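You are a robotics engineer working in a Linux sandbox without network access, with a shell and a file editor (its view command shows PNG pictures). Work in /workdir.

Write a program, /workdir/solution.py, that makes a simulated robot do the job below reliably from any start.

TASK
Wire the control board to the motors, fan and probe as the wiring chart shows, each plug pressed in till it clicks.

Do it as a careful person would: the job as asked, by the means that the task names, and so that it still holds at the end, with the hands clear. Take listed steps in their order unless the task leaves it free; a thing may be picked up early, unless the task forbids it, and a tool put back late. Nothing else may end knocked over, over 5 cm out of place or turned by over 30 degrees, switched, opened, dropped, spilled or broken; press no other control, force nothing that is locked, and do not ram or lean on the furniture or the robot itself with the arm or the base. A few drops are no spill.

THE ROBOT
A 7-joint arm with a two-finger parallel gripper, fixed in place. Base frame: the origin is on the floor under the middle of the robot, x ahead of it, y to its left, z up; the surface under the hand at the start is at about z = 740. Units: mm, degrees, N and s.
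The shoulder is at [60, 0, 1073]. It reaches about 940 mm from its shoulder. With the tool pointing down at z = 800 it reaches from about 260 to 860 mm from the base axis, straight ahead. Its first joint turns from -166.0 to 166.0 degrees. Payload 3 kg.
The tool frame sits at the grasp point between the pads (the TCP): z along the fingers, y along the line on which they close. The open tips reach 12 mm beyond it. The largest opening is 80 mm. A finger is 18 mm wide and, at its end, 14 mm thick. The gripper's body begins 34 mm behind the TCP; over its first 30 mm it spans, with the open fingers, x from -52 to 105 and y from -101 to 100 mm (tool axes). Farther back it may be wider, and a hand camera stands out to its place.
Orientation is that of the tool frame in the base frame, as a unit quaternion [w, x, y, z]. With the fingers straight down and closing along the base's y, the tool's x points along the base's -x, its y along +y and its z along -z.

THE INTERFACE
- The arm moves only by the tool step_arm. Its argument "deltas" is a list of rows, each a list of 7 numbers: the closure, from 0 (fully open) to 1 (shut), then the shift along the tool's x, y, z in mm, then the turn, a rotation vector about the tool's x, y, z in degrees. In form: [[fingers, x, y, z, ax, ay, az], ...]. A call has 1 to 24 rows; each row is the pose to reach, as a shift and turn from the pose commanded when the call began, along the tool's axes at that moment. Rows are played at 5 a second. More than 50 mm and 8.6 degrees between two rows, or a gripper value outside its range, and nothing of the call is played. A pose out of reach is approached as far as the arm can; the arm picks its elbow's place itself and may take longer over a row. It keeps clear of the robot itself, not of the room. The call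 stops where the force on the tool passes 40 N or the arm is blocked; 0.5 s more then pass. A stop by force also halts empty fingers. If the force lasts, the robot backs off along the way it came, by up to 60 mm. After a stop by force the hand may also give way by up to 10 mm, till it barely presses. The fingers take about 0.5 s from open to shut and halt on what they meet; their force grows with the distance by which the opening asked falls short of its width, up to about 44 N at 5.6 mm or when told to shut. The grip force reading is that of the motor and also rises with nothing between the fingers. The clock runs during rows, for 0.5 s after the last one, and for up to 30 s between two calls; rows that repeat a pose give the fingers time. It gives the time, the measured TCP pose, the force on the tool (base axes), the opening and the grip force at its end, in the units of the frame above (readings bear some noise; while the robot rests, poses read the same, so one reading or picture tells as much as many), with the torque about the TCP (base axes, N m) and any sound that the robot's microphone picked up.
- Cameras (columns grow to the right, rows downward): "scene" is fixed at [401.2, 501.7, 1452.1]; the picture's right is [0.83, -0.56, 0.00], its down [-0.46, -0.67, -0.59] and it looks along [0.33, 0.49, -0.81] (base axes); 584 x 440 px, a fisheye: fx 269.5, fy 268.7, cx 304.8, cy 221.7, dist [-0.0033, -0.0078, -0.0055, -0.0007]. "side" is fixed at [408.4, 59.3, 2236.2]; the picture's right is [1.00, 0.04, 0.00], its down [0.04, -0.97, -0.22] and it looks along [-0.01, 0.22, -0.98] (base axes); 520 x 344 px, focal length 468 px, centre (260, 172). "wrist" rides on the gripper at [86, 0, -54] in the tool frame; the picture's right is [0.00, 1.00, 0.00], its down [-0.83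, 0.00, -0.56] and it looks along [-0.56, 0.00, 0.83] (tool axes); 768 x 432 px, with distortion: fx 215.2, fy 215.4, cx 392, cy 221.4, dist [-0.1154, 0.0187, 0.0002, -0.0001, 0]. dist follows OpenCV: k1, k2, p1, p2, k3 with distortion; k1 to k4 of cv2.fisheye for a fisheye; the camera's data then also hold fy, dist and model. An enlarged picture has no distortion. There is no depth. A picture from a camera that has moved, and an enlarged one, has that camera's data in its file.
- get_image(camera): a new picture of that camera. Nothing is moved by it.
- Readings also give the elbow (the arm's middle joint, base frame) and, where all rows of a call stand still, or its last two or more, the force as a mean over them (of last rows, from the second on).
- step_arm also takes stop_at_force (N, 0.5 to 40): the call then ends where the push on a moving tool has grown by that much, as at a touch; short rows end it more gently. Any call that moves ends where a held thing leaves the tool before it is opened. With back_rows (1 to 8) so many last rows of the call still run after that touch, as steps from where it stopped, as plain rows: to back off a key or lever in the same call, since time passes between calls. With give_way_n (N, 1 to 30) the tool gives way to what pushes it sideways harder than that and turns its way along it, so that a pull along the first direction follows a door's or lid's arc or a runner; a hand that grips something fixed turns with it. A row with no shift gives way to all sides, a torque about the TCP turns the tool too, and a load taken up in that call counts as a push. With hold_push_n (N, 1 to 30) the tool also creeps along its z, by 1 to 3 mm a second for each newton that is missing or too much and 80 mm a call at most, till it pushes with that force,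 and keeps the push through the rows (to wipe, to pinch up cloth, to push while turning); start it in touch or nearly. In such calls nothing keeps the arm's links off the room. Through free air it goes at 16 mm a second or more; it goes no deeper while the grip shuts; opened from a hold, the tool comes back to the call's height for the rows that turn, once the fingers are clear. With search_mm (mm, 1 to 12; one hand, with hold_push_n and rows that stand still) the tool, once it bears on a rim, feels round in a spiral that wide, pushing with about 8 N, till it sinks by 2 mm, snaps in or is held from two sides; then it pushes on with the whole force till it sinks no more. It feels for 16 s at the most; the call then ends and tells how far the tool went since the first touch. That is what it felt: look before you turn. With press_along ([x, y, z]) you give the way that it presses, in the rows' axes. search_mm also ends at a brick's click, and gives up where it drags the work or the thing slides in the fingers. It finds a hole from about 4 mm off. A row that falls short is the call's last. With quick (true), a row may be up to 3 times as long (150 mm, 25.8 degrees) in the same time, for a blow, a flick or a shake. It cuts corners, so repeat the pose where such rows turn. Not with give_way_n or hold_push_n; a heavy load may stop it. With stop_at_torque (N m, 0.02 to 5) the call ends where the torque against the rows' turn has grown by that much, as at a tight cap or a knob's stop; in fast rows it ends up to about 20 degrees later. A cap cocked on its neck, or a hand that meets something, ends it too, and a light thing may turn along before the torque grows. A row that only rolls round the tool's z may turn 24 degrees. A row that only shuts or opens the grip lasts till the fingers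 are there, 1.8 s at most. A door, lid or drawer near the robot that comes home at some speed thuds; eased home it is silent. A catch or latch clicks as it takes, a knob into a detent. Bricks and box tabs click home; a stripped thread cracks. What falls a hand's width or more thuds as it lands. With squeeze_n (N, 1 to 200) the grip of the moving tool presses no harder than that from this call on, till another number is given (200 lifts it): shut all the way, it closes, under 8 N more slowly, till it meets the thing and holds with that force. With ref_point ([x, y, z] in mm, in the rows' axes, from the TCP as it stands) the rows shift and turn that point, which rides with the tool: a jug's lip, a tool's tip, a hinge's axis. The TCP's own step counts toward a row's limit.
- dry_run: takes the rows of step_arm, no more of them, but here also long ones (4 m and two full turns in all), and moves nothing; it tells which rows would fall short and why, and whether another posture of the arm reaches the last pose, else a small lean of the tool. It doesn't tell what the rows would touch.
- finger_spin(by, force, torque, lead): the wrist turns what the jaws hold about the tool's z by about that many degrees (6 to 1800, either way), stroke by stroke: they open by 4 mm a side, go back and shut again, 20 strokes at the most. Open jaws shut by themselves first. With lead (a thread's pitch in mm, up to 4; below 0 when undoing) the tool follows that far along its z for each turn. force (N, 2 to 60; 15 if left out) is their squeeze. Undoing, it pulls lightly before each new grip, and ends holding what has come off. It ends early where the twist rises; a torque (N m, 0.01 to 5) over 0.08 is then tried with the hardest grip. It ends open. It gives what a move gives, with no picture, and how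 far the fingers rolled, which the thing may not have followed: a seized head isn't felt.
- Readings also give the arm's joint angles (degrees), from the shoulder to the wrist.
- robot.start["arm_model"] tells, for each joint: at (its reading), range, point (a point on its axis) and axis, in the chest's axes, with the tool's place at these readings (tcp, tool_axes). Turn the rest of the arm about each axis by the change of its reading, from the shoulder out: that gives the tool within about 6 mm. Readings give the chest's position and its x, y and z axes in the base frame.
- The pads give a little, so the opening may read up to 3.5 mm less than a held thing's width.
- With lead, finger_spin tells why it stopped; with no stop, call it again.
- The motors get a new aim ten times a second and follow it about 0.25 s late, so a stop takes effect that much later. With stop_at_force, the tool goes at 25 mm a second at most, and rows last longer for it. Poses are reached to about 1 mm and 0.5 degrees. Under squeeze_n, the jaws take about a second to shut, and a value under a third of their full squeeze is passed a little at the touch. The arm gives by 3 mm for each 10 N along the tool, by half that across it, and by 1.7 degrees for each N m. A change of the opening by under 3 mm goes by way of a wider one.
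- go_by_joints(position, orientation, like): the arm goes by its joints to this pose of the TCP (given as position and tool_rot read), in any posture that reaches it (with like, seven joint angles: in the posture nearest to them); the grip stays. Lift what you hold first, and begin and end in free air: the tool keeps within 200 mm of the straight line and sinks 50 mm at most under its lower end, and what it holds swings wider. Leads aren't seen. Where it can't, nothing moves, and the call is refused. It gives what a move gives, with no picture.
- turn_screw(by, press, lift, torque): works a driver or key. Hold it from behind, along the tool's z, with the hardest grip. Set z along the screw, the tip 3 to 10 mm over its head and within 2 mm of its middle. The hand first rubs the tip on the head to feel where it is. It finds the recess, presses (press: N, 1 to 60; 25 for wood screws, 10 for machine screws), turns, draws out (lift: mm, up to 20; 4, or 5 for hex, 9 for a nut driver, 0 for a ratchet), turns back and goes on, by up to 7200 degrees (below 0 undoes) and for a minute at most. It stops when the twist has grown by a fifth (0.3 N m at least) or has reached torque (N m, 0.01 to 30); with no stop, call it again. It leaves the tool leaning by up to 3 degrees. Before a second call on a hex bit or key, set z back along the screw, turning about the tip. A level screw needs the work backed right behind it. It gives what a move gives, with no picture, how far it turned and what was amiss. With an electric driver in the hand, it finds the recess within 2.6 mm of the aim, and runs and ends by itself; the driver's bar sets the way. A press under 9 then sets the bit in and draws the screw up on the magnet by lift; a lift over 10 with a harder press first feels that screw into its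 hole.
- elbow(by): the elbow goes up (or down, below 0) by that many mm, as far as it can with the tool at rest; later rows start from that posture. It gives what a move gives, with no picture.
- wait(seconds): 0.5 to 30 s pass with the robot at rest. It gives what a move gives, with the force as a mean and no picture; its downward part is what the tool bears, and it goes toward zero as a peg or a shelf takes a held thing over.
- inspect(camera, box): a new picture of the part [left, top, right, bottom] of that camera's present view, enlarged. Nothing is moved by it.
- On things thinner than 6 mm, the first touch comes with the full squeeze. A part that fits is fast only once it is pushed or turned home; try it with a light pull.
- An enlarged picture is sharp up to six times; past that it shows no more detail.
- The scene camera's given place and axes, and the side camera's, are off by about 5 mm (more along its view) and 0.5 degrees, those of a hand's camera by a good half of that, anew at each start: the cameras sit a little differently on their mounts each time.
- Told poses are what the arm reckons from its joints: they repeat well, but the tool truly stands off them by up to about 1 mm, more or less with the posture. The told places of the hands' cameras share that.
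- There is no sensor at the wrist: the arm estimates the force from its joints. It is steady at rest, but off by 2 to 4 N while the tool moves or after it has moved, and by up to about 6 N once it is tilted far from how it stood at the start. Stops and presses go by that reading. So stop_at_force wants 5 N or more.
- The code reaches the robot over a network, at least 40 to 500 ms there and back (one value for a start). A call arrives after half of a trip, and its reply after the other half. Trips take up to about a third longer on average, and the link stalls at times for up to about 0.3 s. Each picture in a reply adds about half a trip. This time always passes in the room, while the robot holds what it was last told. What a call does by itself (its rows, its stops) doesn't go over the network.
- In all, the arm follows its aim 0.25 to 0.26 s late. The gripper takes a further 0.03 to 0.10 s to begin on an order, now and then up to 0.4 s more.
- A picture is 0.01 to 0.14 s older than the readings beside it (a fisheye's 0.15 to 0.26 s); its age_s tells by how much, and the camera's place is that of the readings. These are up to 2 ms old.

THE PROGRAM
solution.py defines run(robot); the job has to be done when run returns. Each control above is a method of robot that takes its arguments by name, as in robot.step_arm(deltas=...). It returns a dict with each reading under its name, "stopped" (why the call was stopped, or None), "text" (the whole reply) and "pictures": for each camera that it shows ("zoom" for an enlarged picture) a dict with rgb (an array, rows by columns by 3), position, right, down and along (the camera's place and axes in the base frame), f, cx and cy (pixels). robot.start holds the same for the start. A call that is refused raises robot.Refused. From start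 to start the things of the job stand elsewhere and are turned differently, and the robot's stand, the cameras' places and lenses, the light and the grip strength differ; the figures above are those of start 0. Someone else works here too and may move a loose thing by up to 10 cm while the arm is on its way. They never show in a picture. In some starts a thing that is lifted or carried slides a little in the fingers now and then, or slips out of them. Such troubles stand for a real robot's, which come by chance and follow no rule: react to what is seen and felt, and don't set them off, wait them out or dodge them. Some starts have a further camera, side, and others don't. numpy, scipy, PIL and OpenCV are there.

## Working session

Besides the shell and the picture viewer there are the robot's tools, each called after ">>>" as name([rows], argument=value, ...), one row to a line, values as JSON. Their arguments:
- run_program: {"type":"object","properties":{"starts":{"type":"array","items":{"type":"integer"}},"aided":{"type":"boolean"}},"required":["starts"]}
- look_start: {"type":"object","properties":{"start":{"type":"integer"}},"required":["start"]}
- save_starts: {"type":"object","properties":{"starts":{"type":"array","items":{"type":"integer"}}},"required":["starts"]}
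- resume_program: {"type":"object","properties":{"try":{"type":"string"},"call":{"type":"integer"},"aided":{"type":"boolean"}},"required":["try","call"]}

Start 0 reads:
clock: 0.0
position: [293.9, 409.5, 1015.2]
tool_rot: [0.0, 0.0, 1.0, 0.0]
wrist_force: [0.0, 0.0, 0.0]
moment: [0.0, 0.0, 0.0]
gripper_width: 80.1
gripper_force: 0.1
joint angles: [60.1, -8.9, 0.2, 137.6, 0.1, 51.4, 60.3]
elbow: [75.9, 28.0, 1398.1]
chest position: [0.0, 0.1, 1073.0]
chest axes: [[1.0, 0.0, 0.0], [0.0, 1.0, 0.0], [0.0, 0.0, 1.0]]
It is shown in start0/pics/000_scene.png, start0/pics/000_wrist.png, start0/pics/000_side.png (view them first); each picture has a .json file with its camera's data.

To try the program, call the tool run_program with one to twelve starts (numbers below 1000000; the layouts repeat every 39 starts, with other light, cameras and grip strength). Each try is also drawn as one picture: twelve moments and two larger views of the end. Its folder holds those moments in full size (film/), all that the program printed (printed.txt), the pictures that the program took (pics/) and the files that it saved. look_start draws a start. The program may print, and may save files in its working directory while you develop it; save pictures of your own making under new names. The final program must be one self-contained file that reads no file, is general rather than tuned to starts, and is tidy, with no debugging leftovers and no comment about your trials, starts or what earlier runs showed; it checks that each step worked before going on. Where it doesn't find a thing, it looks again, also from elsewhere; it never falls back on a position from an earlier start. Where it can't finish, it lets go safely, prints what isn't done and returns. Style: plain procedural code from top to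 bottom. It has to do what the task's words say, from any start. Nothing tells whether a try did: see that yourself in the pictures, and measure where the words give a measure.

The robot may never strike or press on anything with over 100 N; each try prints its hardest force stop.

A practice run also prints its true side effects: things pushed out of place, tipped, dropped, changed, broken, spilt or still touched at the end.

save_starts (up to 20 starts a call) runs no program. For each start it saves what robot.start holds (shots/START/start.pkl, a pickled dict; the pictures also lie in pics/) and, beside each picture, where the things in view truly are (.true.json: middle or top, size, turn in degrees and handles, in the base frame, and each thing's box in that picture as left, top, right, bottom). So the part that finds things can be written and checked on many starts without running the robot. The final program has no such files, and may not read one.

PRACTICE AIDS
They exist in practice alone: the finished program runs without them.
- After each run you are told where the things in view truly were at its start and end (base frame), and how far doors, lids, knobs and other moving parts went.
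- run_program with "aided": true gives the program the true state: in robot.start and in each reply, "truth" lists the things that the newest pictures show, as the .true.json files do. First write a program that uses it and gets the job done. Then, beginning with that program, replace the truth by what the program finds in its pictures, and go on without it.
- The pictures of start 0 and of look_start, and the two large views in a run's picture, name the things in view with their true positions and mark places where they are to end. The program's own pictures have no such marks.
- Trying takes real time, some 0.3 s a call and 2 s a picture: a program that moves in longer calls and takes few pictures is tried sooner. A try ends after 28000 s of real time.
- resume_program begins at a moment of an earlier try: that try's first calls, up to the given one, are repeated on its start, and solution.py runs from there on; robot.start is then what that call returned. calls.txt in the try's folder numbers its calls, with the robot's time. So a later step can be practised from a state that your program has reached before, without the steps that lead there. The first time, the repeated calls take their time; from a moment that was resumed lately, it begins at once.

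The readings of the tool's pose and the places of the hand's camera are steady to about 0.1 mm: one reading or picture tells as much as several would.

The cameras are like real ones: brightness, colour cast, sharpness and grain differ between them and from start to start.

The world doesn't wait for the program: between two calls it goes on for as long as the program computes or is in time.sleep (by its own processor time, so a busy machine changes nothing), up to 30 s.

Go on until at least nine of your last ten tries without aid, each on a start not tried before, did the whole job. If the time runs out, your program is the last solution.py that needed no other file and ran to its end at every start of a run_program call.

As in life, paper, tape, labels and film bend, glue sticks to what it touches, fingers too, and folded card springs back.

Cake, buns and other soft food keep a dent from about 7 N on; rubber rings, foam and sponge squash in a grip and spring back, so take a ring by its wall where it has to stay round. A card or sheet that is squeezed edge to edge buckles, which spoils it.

```bash
cd /workdir; ls -laR . | head -50; cat start0/pics/*.json; nproc; python3 -V
```

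```text
.:
total 16
drwxr-xr-x  4 agent agent 4096 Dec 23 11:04 .
drwxr-xr-x 22 root  root  4096 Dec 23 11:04 ..
drwxr-xr-x  2 agent agent 4096 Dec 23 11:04 pics
drwxr-xr-x  3 agent agent 4096 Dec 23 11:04 start0

./pics:
total 8
drwxr-xr-x 2 agent agent 4096 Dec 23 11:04 .
drwxr-xr-x 4 agent agent 4096 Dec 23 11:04 ..

./start0:
total 12
drwxr-xr-x 3 agent agent 4096 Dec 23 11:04 .
drwxr-xr-x 4 agent agent 4096 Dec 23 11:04 ..
drwxr-xr-x 2 agent agent 4096 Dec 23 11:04 pics

./start0/pics:
total 1148
drwxr-xr-x 2 agent agent   4096 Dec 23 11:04 .
drwxr-xr-x 3 agent agent   4096 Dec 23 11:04 ..
-rw-r--r-- 1 agent agent    275 Jan  1  1970 000_scene.json
-rw-r--r-- 1 agent agent 392130 Jan  1  1970 000_scene.png
-rw-r--r-- 1 agent agent    194 Jan  1  1970 000_side.json
-rw-r--r-- 1 agent agent 292480 Jan  1  1970 000_side.png
-rw-r--r-- 1 agent agent    271 Jan  1  1970 000_wrist.json
-rw-r--r-- 1 agent agent 466802 Jan  1  1970 000_wrist.png
{"position": [401.2, 501.7, 1452.1], "right": [0.8255, -0.5644, 0.0], "down": [-0.4562, -0.6672, -0.5889], "along": [0.3324, 0.4861, -0.8082], "f": 269.5, "cx": 304.8, "cy": 221.7, "fy": 268.7, "dist": [-0.0033, -0.0078, -0.0055, -0.0007], "model": "fisheye", "age_s": 0.217}{"position": [408.4, 59.3, 2236.2], "right": [0.9992, 0.0403, 0.0], "down": [0.0393, -0.9744, -0.2214], "along": [-0.0089, 0.2212, -0.9752], "f": 468.5, "cx": 260.0, "cy": 172.0, "age_s": 0.051}{"position": [207.6, 408.4, 1069.7], "right": [-0.001, 1.0, 0.0002], "down": [0.8276, 0.0008, 0.5613], "along": [0.5613, 0.0007, -0.8276], "f": 215.2, "cx": 392.0, "cy": 221.4, "fy": 215.4, "dist": [-0.1154, 0.0187, 0.0002, -0.0001, 0], "model": "radial", "age_s": 0.034}2
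Python 3.13.15
```

View /workdir/start0/pics/000_scene.png

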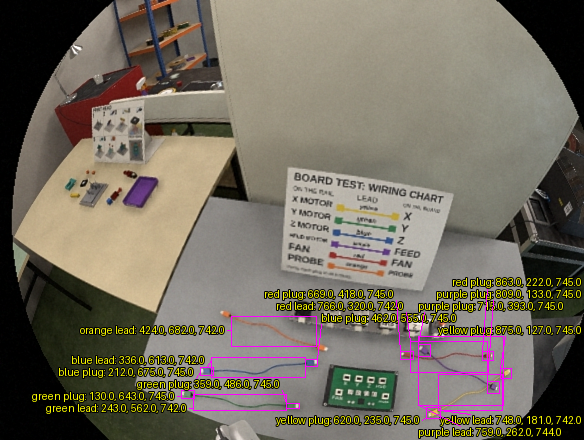

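View /workdir/start0/pics/000_wrist.png

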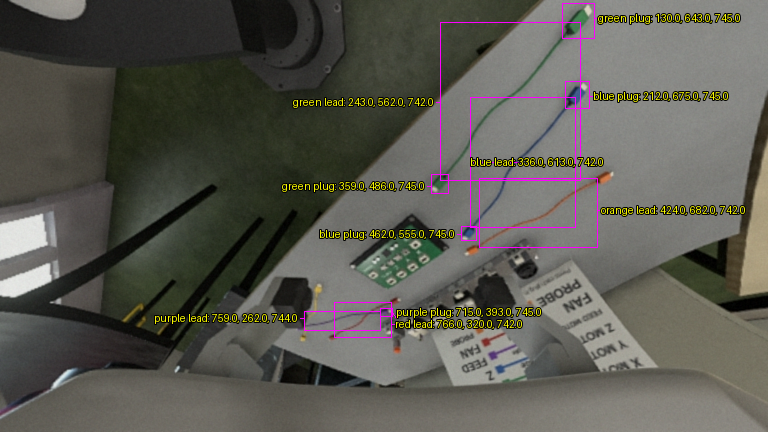

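View /workdir/start0/pics/000_side.png

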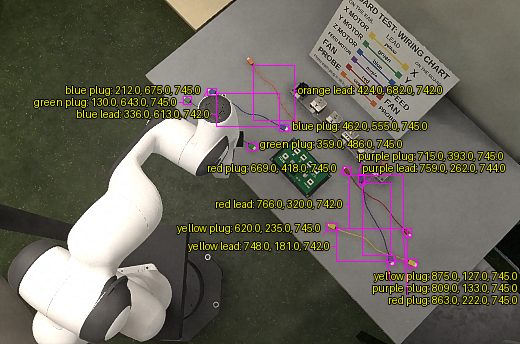

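>>> save_starts(starts=[0,1,2,3,4,5,6,7,8,9,10,11,12,13,14,15,16,17,18,19])

```text
shots/0: start.pkl, pics/000_scene.true.json, pics/000_wrist.true.json, pics/000_side.true.json
shots/1: start.pkl, pics/000_scene.true.json, pics/000_wrist.true.json, pics/000_side.true.json
shots/2: start.pkl, pics/000_scene.true.json, pics/000_wrist.true.json, pics/000_side.true.json
shots/3: start.pkl, pics/000_scene.true.json, pics/000_wrist.true.json, pics/000_side.true.json
shots/4: start.pkl, pics/000_scene.true.json, pics/000_wrist.true.json, pics/000_side.true.json
shots/5: start.pkl, pics/000_scene.true.json, pics/000_wrist.true.json, pics/000_side.true.json
shots/6: start.pkl, pics/000_scene.true.json, pics/000_wrist.true.json, pics/000_side.true.json
shots/7: start.pkl, pics/000_scene.true.json, pics/000_wrist.true.json, pics/000_side.true.json
shots/8: start.pkl, pics/000_scene.true.json, pics/000_wrist.true.json, pics/000_side.true.json
shots/9: start.pkl, pics/000_scene.true.json, pics/000_wrist.true.json, pics/000_side.true.json
shots/10: start.pkl, pics/000_scene.true.json, pics/000_wrist.true.json, pics/000_side.true.json
shots/11: start.pkl, pics/000_scene.true.json, pics/000_wrist.true.json, pics/000_side.true.json
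shots/12: start.pkl, pics/000_scene.true.json, pics/000_wrist.true.json, pics/000_side.true.json
shots/13: start.pkl, pics/000_scene.true.json, pics/000_wrist.true.json, pics/000_side.true.json
shots/14: start.pkl, pics/000_scene.true.json, pics/000_wrist.true.json, pics/000_side.true.json
shots/15: start.pkl, pics/000_scene.true.json, pics/000_wrist.true.json, pics/000_side.true.json
shots/16: start.pkl, pics/000_scene.true.json, pics/000_wrist.true.json, pics/000_side.true.json
shots/17: start.pkl, pics/000_scene.true.json, pics/000_wrist.true.json, pics/000_side.true.json
shots/18: start.pkl, pics/000_scene.true.json, pics/000_wrist.true.json, pics/000_side.true.json
shots/19: start.pkl, pics/000_scene.true.json, pics/000_wrist.true.json, pics/000_side.true.json
```

>>> save_starts(starts=[20,21,22,23,24,25,26,27,28,29,30,31,32,33,34,35,36,37,38,39])

```text
shots/20: start.pkl, pics/000_scene.true.json, pics/000_wrist.true.json, pics/000_side.true.json
shots/21: start.pkl, pics/000_scene.true.json, pics/000_wrist.true.json, pics/000_side.true.json
shots/22: start.pkl, pics/000_scene.true.json, pics/000_wrist.true.json, pics/000_side.true.json
shots/23: start.pkl, pics/000_scene.true.json, pics/000_wrist.true.json, pics/000_side.true.json
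shots/24: start.pkl, pics/000_scene.true.json, pics/000_wrist.true.json, pics/000_side.true.json
shots/25: start.pkl, pics/000_scene.true.json, pics/000_wrist.true.json, pics/000_side.true.json
shots/26: start.pkl, pics/000_scene.true.json, pics/000_wrist.true.json, pics/000_side.true.json
shots/27: start.pkl, pics/000_scene.true.json, pics/000_wrist.true.json, pics/000_side.true.json
shots/28: start.pkl, pics/000_scene.true.json, pics/000_wrist.true.json, pics/000_side.true.json
shots/29: start.pkl, pics/000_scene.true.json, pics/000_wrist.true.json, pics/000_side.true.json
shots/30: start.pkl, pics/000_scene.true.json, pics/000_wrist.true.json, pics/000_side.true.json
shots/31: start.pkl, pics/000_scene.true.json, pics/000_wrist.true.json, pics/000_side.true.json
shots/32: start.pkl, pics/000_scene.true.json, pics/000_wrist.true.json, pics/000_side.true.json
shots/33: start.pkl, pics/000_scene.true.json, pics/000_wrist.true.json, pics/000_side.true.json
shots/34: start.pkl, pics/000_scene.true.json, pics/000_wrist.true.json, pics/000_side.true.json
shots/35: start.pkl, pics/000_scene.true.json, pics/000_wrist.true.json, pics/000_side.true.json
shots/36: start.pkl, pics/000_scene.true.json, pics/000_wrist.true.json, pics/000_side.true.json
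shots/37: start.pkl, pics/000_scene.true.json, pics/000_wrist.true.json, pics/000_side.true.json
shots/38: start.pkl, pics/000_scene.true.json, pics/000_wrist.true.json, pics/000_side.true.json
shots/39: start.pkl, pics/000_scene.true.json, pics/000_wrist.true.json, pics/000_side.true.json
```

```bash
cd /workdir; ls shots/0/pics; cat shots/0/pics/000_scene.true.json; echo; python3 -c "
import pickle
d=pickle.load(open('shots/0/start.pkl','rb'))
for k,v in d.items():
    if k=='pictures':
        for c,p in v.items(): print(c,{a:(b if a!='rgb' else b.shape) for a,b in p.items()})
    else: print(k,v)
"; pip list 2>/dev/null; free -g
```

```text
000_scene.json
000_scene.png
000_scene.true.json
000_side.json
000_side.png
000_side.true.json
000_wrist.json
000_wrist.png
000_wrist.true.json
{"time_s": 0.0, "things": [{"name": "yellow lead", "centre": [748.0, 181.0, 742.0], "corners": [[637.0, 228.0, 745.0], [859.0, 134.0, 745.0], [859.0, 134.0, 745.0], [637.0, 228.0, 745.0]], "top_z": 745.0, "box": [438, 374, 502, 410]}, {"name": "yellow plug", "centre": [620.0, 235.0, 745.0], "size": [15.0, 10.0, 27.0], "yaw": 67.0, "tilt": 90, "foot_top_z": [740.0, 750.0], "box": [426, 407, 440, 418]}, {"name": "yellow plug", "centre": [875.0, 127.0, 745.0], "size": [15.0, 10.0, 27.0], "yaw": -114.0, "tilt": 90, "foot_top_z": [740.0, 750.0], "box": [500, 368, 511, 378]}, {"name": "green lead", "centre": [243.0, 562.0, 742.0], "corners": [[145.0, 633.0, 745.0], [344.0, 496.0, 745.0], [344.0, 496.0, 745.0], [145.0, 633.0, 745.0]], "top_z": 745.0, "box": [193, 394, 286, 410]}, {"name": "green plug", "centre": [130.0, 643.0, 745.0], "size": [15.0, 10.0, 27.0], "yaw": 55.0, "tilt": 90, "foot_top_z": [740.0, 750.0], "box": [181, 390, 194, 398]}, {"name": "green plug", "centre": [359.0, 486.0, 745.0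], "size": [15.0, 10.0, 27.0], "yaw": -125.0, "tilt": 90, "foot_top_z": [740.0, 750.0], "box": [286, 403, 299, 408]}, {"name": "blue lead", "centre": [336.0, 613.0, 742.0], "corners": [[228.0, 668.0, 745.0], [446.0, 562.0, 745.0], [446.0, 562.0, 745.0], [228.0, 668.0, 745.0]], "top_z": 745.0, "box": [211, 357, 305, 377]}, {"name": "blue plug", "centre": [212.0, 675.0, 745.0], "size": [15.0, 10.0, 27.0], "yaw": 64.0, "tilt": 90, "foot_top_z": [740.0, 750.0], "box": [200, 367, 213, 375]}, {"name": "blue plug", "centre": [462.0, 555.0, 745.0], "size": [15.0, 10.0, 27.0], "yaw": -116.0, "tilt": 90, "foot_top_z": [740.0, 750.0], "box": [305, 359, 317, 366]}, {"name": "purple lead", "centre": [759.0, 262.0, 744.0], "corners": [[803.0, 150.0, 746.0], [803.0, 150.0, 746.0], [719.0, 376.0, 747.0], [719.0, 376.0, 747.0]], "top_z": 747.0, "box": [418, 336, 503, 405]}, {"name": "purple plug", "centre": [715.0, 393.0, 745.0], "size": [15.0, 10.0, 27.0], "yaw": 13.0, "tilt": 86, "foot_top_z": [739.0, 752.0], "box": [418, 344, 430, 356]}, {"name": "purple plug", "centre": [809.0, 133.0, 745.0], "size": [15.0, 10.0, 27.0], "yaw": -161.0, "tilt": 88, "foot_top_z": [740.0, 751.0], "box": [487, 381, 499, 393]}, {"name": "red lead", "centre": [766.0, 320.0, 742.0], "corners": [[680.0, 404.0, 745.0], [851.0, 235.0, 745.0], [851.0, 235.0, 745.0], [680.0, 404.0, 745.0]], "top_z": 745.0, "box": [410, 341, 487, 372]}, {"name": "red plug", "centre": [669.0, 418.0, 745.0], "size": [11.0, 10.0, 27.0], "yaw": 38.0, "tilt": 90, "foot_top_z": [740.0, 750.0], "box": [400, 351, 413, 359]}, {"name": "red plug", "centre": [863.0, 222.0, 745.0], "size": [11.0, 10.0, 27.0], "yaw": -137.0, "tilt": 90, "foot_top_z": [740.0, 750.0], "box": [482, 351, 493, 360]}, {"name": "orange lead", "centre": [424.0, 682.0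, 742.0], "corners": [[495.0, 584.0, 745.0], [495.0, 584.0, 745.0], [348.0, 777.0, 745.0], [348.0, 777.0, 745.0]], "top_z": 745.0, "box": [231, 316, 316, 346]}]}
stopped None
text clock: 0.0
position: [293.9, 409.5, 1015.2]
tool_rot: [0.0, 0.0, 1.0, 0.0]
wrist_force: [0.0, 0.0, 0.0]
moment: [0.0, 0.0, 0.0]
gripper_width: 80.1
gripper_force: 0.1
joint angles: [60.1, -8.9, 0.2, 137.6, 0.1, 51.4, 60.3]
elbow: [75.9, 28.0, 1398.1]
chest position: [0.0, 0.1, 1073.0]
chest axes: [[1.0, 0.0, 0.0], [0.0, 1.0, 0.0], [0.0, 0.0, 1.0]]
clock 0.0
position [293.9, 409.5, 1015.2]
tool_rot [0.0, 0.0, 1.0, 0.0]
wrist_force [0.0, 0.0, 0.0]
moment [0.0, 0.0, 0.0]
gripper_width 80.1
gripper_force 0.1
joint angles [60.1, -8.9, 0.2, 137.6, 0.1, 51.4, 60.3]
elbow [75.9, 28.0, 1398.1]
chest position [0.0, 0.1, 1073.0]
chest axes [[1.0, 0.0, 0.0], [0.0, 1.0, 0.0], [0.0, 0.0, 1.0]]
scene {'position': array([ 401.2,  501.7, 1452.1]), 'right': array([ 0.8255, -0.5644,  0.    ]), 'down': array([-0.4562, -0.6672, -0.5889]), 'along': array([ 0.3324,  0.4861, -0.8082]), 'f': 269.5, 'cx': 304.8, 'cy': 221.7, 'fy': 268.7, 'dist': array([-0.0033, -0.0078, -0.0055, -0.0007]), 'model': 'fisheye', 'age_s': 0.217, 'rgb': (440, 584, 3)}
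wrist {'position': array([ 207.6,  408.4, 1069.7]), 'right': array([-1.e-03,  1.e+00,  2.e-04]), 'down': array([8.276e-01, 8.000e-04, 5.613e-01]), 'along': array([ 5.613e-01,  7.000e-04, -8.276e-01]), 'f': 215.2, 'cx': 392.0, 'cy': 221.4, 'fy': 215.4, 'dist': array([-1.154e-01,  1.870e-02,  2.000e-04, -1.000e-04,  0.000e+00]), 'model': 'radial', 'age_s': 0.034, 'rgb': (432, 768, 3)}
side {'position': array([ 408.4,   59.3, 2236.2]), 'right': array([0.9992, 0.0403, 0.    ]), 'down': array([ 0.0393, -0.9744, -0.2214]), 'along': array([-0.0089,  0.2212, -0.9752]), 'f': 468.5, 'cx': 260.0, 'cy': 172.0, 'age_s': 0.051, 'rgb': (344, 520, 3)}
arm_model {'at': [60.06, -8.93, 0.21, 137.63, 0.06, 51.36, 60.26], 'range': [[-164.0, 164.0], [-99.0, 99.0], [-164.0, 164.0], [6.0, 174.0], [-164.0, 164.0], [-33.0, 179.0], [-209.0, 119.0]], 'point': [[60.0, 0.0, 0.0], [60.0, 0.0, 0.0], [35.5, -42.5, 312.2], [75.9, 28.3, 325.0], [250.2, 333.2, 149.3], [250.2, 333.2, 149.3], [293.9, 409.5, 42.2]], 'axis': [[0.0, 0.0, 1.0], [-0.8666, 0.4991, 0.0], [-0.0775, -0.1346, 0.9879], [-0.8683, 0.496, -0.0006], [0.3874, 0.6775, -0.6252], [-0.868, 0.4966, 0.0003], [-0.0007, -0.0007, -1.0]], 'slides': [False, False, False, False, False, False, False], 'tcp': [293.8, 409.5, -57.8], 'tool_axes': [[-1.0, 0.0005, 0.0007], [0.0005, 1.0, -0.0007], [-0.0007, -0.0007, -1.0]]}
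               total        used        free      shared  buff/cache   available
Mem:               3           0           3           0           0           3
Swap:              0           0           0
```

```bash
cd /workdir; mkdir -p v; python3 -c "
import pickle,cv2,numpy as np
for g in range(0,40,12):
    ims=[]
    for s in range(g,g+12):
        if s>39: ims.append(np.zeros((440,584,3),np.uint8)); continue
        d=pickle.load(open(f'shots/{s}/start.pkl','rb'))
        im=d['pictures']['scene']['rgb'][...,::-1].copy()
        print(s,d['position'],d['tool_rot'],{c:(p['rgb'].shape,p['position'],p['f'],p.get('model')) for c,p in d['pictures'].items()})
        im=cv2.resize(im,(584,440))
        cv2.putText(im,str(s),(5,25),0,1,(0,255,255),2)
        ims.append(im)
    cv2.imwrite(f'v/sc{g}.png',np.vstack([np.hstack(ims[i:i+3]) for i in range(0,12,3)]))
"
```

```text
0 [293.9, 409.5, 1015.2] [0.0, 0.0, 1.0, 0.0] {'scene': ((440, 584, 3), array([ 401.2,  501.7, 1452.1]), 269.5, 'fisheye'), 'wrist': ((432, 768, 3), array([ 207.6,  408.4, 1069.7]), 215.2, 'radial'), 'side': ((344, 520, 3), array([ 408.4,   59.3, 2236.2]), 468.5, None)}
1 [229.5, 457.5, 1042.7] [0.0, 0.0, 1.0, 0.0] {'scene': ((440, 584, 3), array([ 222.8,  650.3, 1292.7]), 269.5, 'fisheye'), 'wrist': ((432, 768, 3), array([ 143.1,  458.4, 1097.1]), 215.2, 'radial'), 'side': ((344, 520, 3), array([ 348.9,  165.8, 1865.8]), 358.4, None)}
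2 [362.5, 426.3, 1084.3] [0.0, 0.0, 1.0, 0.0] {'scene': ((440, 584, 3), array([ 398.5,  647.8, 1452.7]), 269.5, 'fisheye'), 'wrist': ((432, 768, 3), array([ 275.1,  426.9, 1138.6]), 215.2, 'radial'), 'side': ((344, 520, 3), array([ 732.6,  737.3, 2175. ]), 472.6, None)}
3 [411.8, 256.8, 1061.7] [0.0, -0.001, 1.0, 0.0] {'scene': ((440, 584, 3), array([ 401.1, -647. , 1453.4]), 269.5, 'fisheye'), 'wrist': ((432, 768, 3), array([ 325.3,  255.7, 1116. ]), 215.2, 'radial'), 'side': ((344, 520, 3), array([ 451.8,  582. , 1894. ]), 368.9, None)}
4 [381.8, 409.2, 1055.1] [0.0, 0.0, 1.0, 0.0] {'scene': ((440, 584, 3), array([  52.4,  648.2, 1293.1]), 269.5, 'fisheye'), 'wrist': ((432, 768, 3), array([ 297.2,  409.7, 1109.5]), 215.2, 'radial'), 'side': ((344, 520, 3), array([ 242. ,   36.7, 2149. ]), 449.2, None)}
5 [365.6, -318.9, 1040.3] [0.0, 0.0, 1.0, 0.0] {'scene': ((440, 584, 3), array([ 399.9,  648.1, 1452. ]), 269.5, 'fisheye'), 'wrist': ((432, 768, 3), array([ 279.4, -319.8, 1094.9]), 215.2, 'radial'), 'side': ((344, 520, 3), array([ 100. ,  257.2, 2130.1]), 409.5, None)}
6 [125.3, 382.5, 1003.9] [0.0, 0.0, 1.0, 0.0] {'scene': ((440, 584, 3), array([ 400.2,  497.6, 1292.4]), 269.5, 'fisheye'), 'wrist': ((432, 768, 3), array([  40.3,  382.2, 1058.6]), 215.2, 'radial'), 'side': ((344, 520, 3), array([   8.7,   95. , 2158.4]), 472.6, None)}
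7 [324.0, 456.2, 1072.4] [0.0, 0.0, 1.0, -0.001] {'scene': ((440, 584, 3), array([  50.3,  498.4, 1291.9]), 269.5, 'fisheye'), 'wrist': ((432, 768, 3), array([ 236.5,  456.6, 1126.6]), 215.2, 'radial'), 'side': ((344, 520, 3), array([ 400.1,  -34.7, 1873.5]), 357.1, None)}
8 [346.8, 419.5, 1048.7] [0.0, 0.0, 1.0, 0.0] {'scene': ((440, 584, 3), array([  53.1,  649.7, 1293.2]), 269.5, 'fisheye'), 'wrist': ((432, 768, 3), array([ 261.5,  419.2, 1103.1]), 215.2, 'radial'), 'side': ((344, 520, 3), array([ 557.5,  341.6, 2206.9]), 425.7, None)}
9 [471.0, 115.2, 1035.3] [0.0, 0.0, 1.0, 0.0] {'scene': ((440, 584, 3), array([  52. ,  500.2, 1292.1]), 269.5, 'fisheye'), 'wrist': ((432, 768, 3), array([ 385.1,  116.5, 1089.9]), 215.2, 'radial'), 'side': ((344, 520, 3), array([ 316.9,  233.9, 1872.8]), 381.2, None)}
10 [135.2, 475.8, 1027.6] [0.0, 0.0, 1.0, 0.0] {'scene': ((440, 584, 3), array([ 401.8, -498. , 1452.7]), 269.5, 'fisheye'), 'wrist': ((432, 768, 3), array([  49.3,  474.5, 1082.2]), 215.2, 'radial'), 'side': ((344, 520, 3), array([ 260. ,  -45.8, 1832. ]), 358.2, None)}
11 [512.1, 226.5, 998.2] [0.0, 0.0, 1.0, 0.0] {'scene': ((440, 584, 3), array([ 220.1,  500.1, 1451.4]), 269.5, 'fisheye'), 'wrist': ((432, 768, 3), array([ 424.6,  226.3, 1052.7]), 215.2, 'radial'), 'side': ((344, 520, 3), array([  48. ,  475.9, 1793.4]), 359.8, None)}
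12 [413.7, 240.9, 1031.7] [0.0, 0.0, 1.0, 0.0] {'scene': ((440, 584, 3), array([ 402. , -498.1, 1452.8]), 269.5, 'fisheye'), 'wrist': ((432, 768, 3), array([ 327.1,  239.6, 1086.2]), 215.2, 'radial'), 'side': ((344, 520, 3), array([ 419.1,  541.3, 1888.7]), 359.1, None)}
13 [418.1, 136.2, 1056.7] [0.001, 0.0, 1.0, 0.001] {'scene': ((440, 584, 3), array([  52.1,  501.4, 1292.5]), 269.5, 'fisheye'), 'wrist': ((432, 768, 3), array([ 332.8,  136.2, 1111.2]), 215.2, 'radial'), 'side': ((344, 520, 3), array([ 501. ,  401.4, 2245.7]), 472.6, None)}
14 [369.7, 374.5, 1067.2] [0.0, 0.0, 1.0, 0.0] {'scene': ((440, 584, 3), array([ 398.1, -497.6, 1453.1]), 269.5, 'fisheye'), 'wrist': ((432, 768, 3), array([ 283.2,  375.7, 1121.7]), 215.2, 'radial'), 'side': ((344, 520, 3), array([ 423.2,  -45.7, 1845.6]), 377.5, None)}
15 [426.4, 232.1, 1041.5] [0.0, -0.001, 1.0, 0.0] {'scene': ((440, 584, 3), array([  50.7,  501.7, 1291.9]), 269.5, 'fisheye'), 'wrist': ((432, 768, 3), array([ 340.6,  232.9, 1095.9]), 215.2, 'radial'), 'side': ((344, 520, 3), array([ 499.2,  577.5, 1879.2]), 434.0, None)}
16 [441.1, 185.0, 999.6] [0.0, 0.0, 1.0, 0.0] {'scene': ((440, 584, 3), array([  52.7,  500.7, 1452.8]), 269.5, 'fisheye'), 'wrist': ((432, 768, 3), array([ 355.6,  186.1, 1054.1]), 215.2, 'radial'), 'side': ((344, 520, 3), array([-169.4,  429. , 2145.7]), 451.5, None)}
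17 [-18.0, 459.7, 1049.2] [-0.001, 0.0, 1.0, 0.0] {'scene': ((440, 584, 3), array([ 222.2, -498.2, 1452.8]), 269.5, 'fisheye'), 'wrist': ((432, 768, 3), array([-103.3,  458.7, 1103.9]), 215.2, 'radial'), 'side': ((344, 520, 3), array([ 281.3,  244.6, 1857.5]), 331.2, None)}
18 [346.9, 339.0, 1051.3] [-0.002, 0.001, 1.0, 0.002] {'scene': ((440, 584, 3), array([ 400.8,  498.3, 1291.9]), 269.5, 'fisheye'), 'wrist': ((432, 768, 3), array([ 259.9,  339.8, 1106. ]), 215.2, 'radial'), 'side': ((344, 520, 3), array([ 338.7,  188. , 1851.8]), 377.9, None)}
19 [350.1, 436.9, 1078.0] [0.0, 0.0, 1.0, 0.0] {'scene': ((440, 584, 3), array([  50.1,  648.5, 1291.8]), 269.5, 'fisheye'), 'wrist': ((432, 768, 3), array([ 264.6,  435.8, 1132.5]), 215.2, 'radial'), 'side': ((344, 520, 3), array([ 364.4,  890.4, 2172.9]), 472.6, None)}
20 [420.3, 326.9, 1057.0] [0.0, -0.001, 1.0, 0.0] {'scene': ((440, 584, 3), array([  52.8,  647.9, 1294.4]), 269.5, 'fisheye'), 'wrist': ((432, 768, 3), array([ 334.2,  328.1, 1111.3]), 215.2, 'radial'), 'side': ((344, 520, 3), array([ 248.1, -126.6, 1820.6]), 348.5, None)}
21 [373.8, 308.9, 1008.6] [0.0, 0.0, 1.0, 0.0] {'scene': ((440, 584, 3), array([ 398.8,  647.8, 1452.5]), 269.5, 'fisheye'), 'wrist': ((432, 768, 3), array([ 288.4,  310.3, 1063.5]), 215.2, 'radial'), 'side': ((344, 520, 3), array([ 616.7,  592.3, 1851.9]), 406.2, None)}
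22 [404.1, 99.5, 1039.1] [0.0, 0.0, 1.0, 0.0] {'scene': ((440, 584, 3), array([ 220.5,  650.4, 1291.5]), 269.5, 'fisheye'), 'wrist': ((432, 768, 3), array([ 318.7,   99.2, 1093.8]), 215.2, 'radial'), 'side': ((344, 520, 3), array([ 346.9,  -98.4, 2160.7]), 436.1, None)}
23 [436.9, 210.0, 1065.1] [-0.003, -0.002, 1.0, 0.0] {'scene': ((440, 584, 3), array([ 401.7, -498.5, 1452.2]), 269.5, 'fisheye'), 'wrist': ((432, 768, 3), array([ 351.6,  209.6, 1120. ]), 215.2, 'radial'), 'side': ((344, 520, 3), array([ 204.8,  236.8, 1871.2]), 352.4, None)}
24 [476.3, 93.6, 996.3] [0.0, 0.0, 1.0, 0.0] {'scene': ((440, 584, 3), array([  49.8,  498.6, 1291.8]), 269.5, 'fisheye'), 'wrist': ((432, 768, 3), array([ 389.9,   92.2, 1050.6]), 215.2, 'radial'), 'side': ((344, 520, 3), array([  77.6,  307.3, 1819.2]), 326.2, None)}
25 [369.7, 123.3, 1082.6] [0.0, 0.0, 1.0, 0.001] {'scene': ((440, 584, 3), array([  50.8,  500.9, 1291.6]), 269.5, 'fisheye'), 'wrist': ((432, 768, 3), array([ 284.8,  122.6, 1137. ]), 215.2, 'radial'), 'side': ((344, 520, 3), array([ 300.8,  262.3, 1876.2]), 389.7, None)}
26 [477.9, 252.1, 1031.8] [0.0, 0.0, 1.0, 0.0] {'scene': ((440, 584, 3), array([ 220. , -497.5, 1452.5]), 269.5, 'fisheye'), 'wrist': ((432, 768, 3), array([ 391.5,  251.2, 1086.3]), 215.2, 'radial'), 'side': ((344, 520, 3), array([ 518.8,  625.8, 1855. ]), 337.4, None)}
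27 [397.5, 89.4, 1094.3] [0.001, 0.0, 1.0, 0.0] {'scene': ((440, 584, 3), array([ 402.6, -648.4, 1453.3]), 269.5, 'fisheye'), 'wrist': ((432, 768, 3), array([ 311.7,   88.5, 1148.7]), 215.2, 'radial'), 'side': ((344, 520, 3), array([ 245.6,  239.8, 1912.5]), 418.6, None)}
28 [383.9, 238.8, 1068.8] [0.0, 0.0, 1.0, 0.0] {'scene': ((440, 584, 3), array([  52.6,  650.9, 1292.7]), 269.5, 'fisheye'), 'wrist': ((432, 768, 3), array([ 297.8,  239.7, 1123.3]), 215.2, 'radial'), 'side': ((344, 520, 3), array([ 408.6,  411.4, 1882.2]), 386.8, None)}
29 [-43.5, 448.8, 1031.3] [0.0, 0.0, 1.0, 0.0] {'scene': ((440, 584, 3), array([  51.9,  650.4, 1292. ]), 269.5, 'fisheye'), 'wrist': ((432, 768, 3), array([-128.9,  450.2, 1085.9]), 215.2, 'radial'), 'side': ((344, 520, 3), array([ 222.2,  187. , 2190.9]), 472.6, None)}
30 [57.4, 399.9, 1000.3] [-0.001, 0.0, 1.0, -0.001] {'scene': ((440, 584, 3), array([ 220.2, -498.1, 1452. ]), 269.5, 'fisheye'), 'wrist': ((432, 768, 3), array([ -27.8,  398.7, 1055. ]), 215.2, 'radial'), 'side': ((344, 520, 3), array([ 261.4,  183.4, 1842.4]), 399.7, None)}
31 [454.4, 174.8, 986.8] [0.0, 0.0, 1.0, 0.0] {'scene': ((440, 584, 3), array([ 222.8, -499. , 1453. ]), 269.5, 'fisheye'), 'wrist': ((432, 768, 3), array([ 368.3,  173.4, 1041.3]), 215.2, 'radial'), 'side': ((344, 520, 3), array([ 477.2,  555.9, 1833.4]), 380.8, None)}
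32 [481.1, 65.5, 1063.8] [0.001, -0.001, 1.0, 0.0] {'scene': ((440, 584, 3), array([  50.,  648., 1452.]), 269.5, 'fisheye'), 'wrist': ((432, 768, 3), array([ 394.1,   65.8, 1118. ]), 215.2, 'radial'), 'side': ((344, 520, 3), array([ 152.9,  306.6, 1821.7]), 366.2, None)}
33 [242.9, 462.7, 1085.6] [0.001, 0.001, 1.0, 0.003] {'scene': ((440, 584, 3), array([ 399.7,  647.6, 1292.4]), 269.5, 'fisheye'), 'wrist': ((432, 768, 3), array([ 157.6,  462.9, 1140.1]), 215.2, 'radial'), 'side': ((344, 520, 3), array([ 377.5,  193.8, 1855.6]), 351.9, None)}
34 [359.9, 325.2, 1039.9] [0.001, 0.0, 1.0, 0.0] {'scene': ((440, 584, 3), array([ 398.5,  498.4, 1292.3]), 269.5, 'fisheye'), 'wrist': ((432, 768, 3), array([ 272.6,  325.7, 1094.1]), 215.2, 'radial'), 'side': ((344, 520, 3), array([ 601.8,  596. , 2174.3]), 472.6, None)}
35 [198.3, 424.4, 1040.8] [0.0, 0.0, 1.0, 0.0] {'scene': ((440, 584, 3), array([ 401. , -497.1, 1453.2]), 269.5, 'fisheye'), 'wrist': ((432, 768, 3), array([ 113.3,  425.3, 1095.4]), 215.2, 'radial'), 'side': ((344, 520, 3), array([ 511.2,   83.3, 1867.2]), 352.5, None)}
36 [100.1, 442.6, 1044.2] [0.0, 0.0, 1.0, 0.0] {'scene': ((440, 584, 3), array([ 399.4,  649.7, 1291.5]), 269.5, 'fisheye'), 'wrist': ((432, 768, 3), array([  12.7,  442. , 1098.4]), 215.2, 'radial'), 'side': ((344, 520, 3), array([ 340.8,  269.3, 1821.5]), 411.7, None)}
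37 [33.8, 386.3, 1021.8] [0.0, 0.0, 1.0, 0.001] {'scene': ((440, 584, 3), array([ 220.1,  649.1, 1291.6]), 269.5, 'fisheye'), 'wrist': ((432, 768, 3), array([ -53. ,  387.3, 1076.4]), 215.2, 'radial'), 'side': ((344, 520, 3), array([ 223.7,  450.3, 2224.2]), 411.5, None)}
38 [380.8, 353.6, 1064.5] [0.0, -0.001, 1.0, 0.0] {'scene': ((440, 584, 3), array([  49.4, -647.3, 1292.9]), 269.5, 'fisheye'), 'wrist': ((432, 768, 3), array([ 294.6,  354.7, 1119.2]), 215.2, 'radial'), 'side': ((344, 520, 3), array([ 217.5,  -61. , 1863.6]), 369.2, None)}
39 [109.9, 506.9, 1034.2] [0.0, 0.0, 1.0, 0.0] {'scene': ((440, 584, 3), array([ 400.9,  498.3, 1452. ]), 269.5, 'fisheye'), 'wrist': ((432, 768, 3), array([  23.8,  508.2, 1088.9]), 215.2, 'radial'), 'side': ((344, 520, 3), array([ 331.4,  278.7, 1908.8]), 402.3, None)}
```

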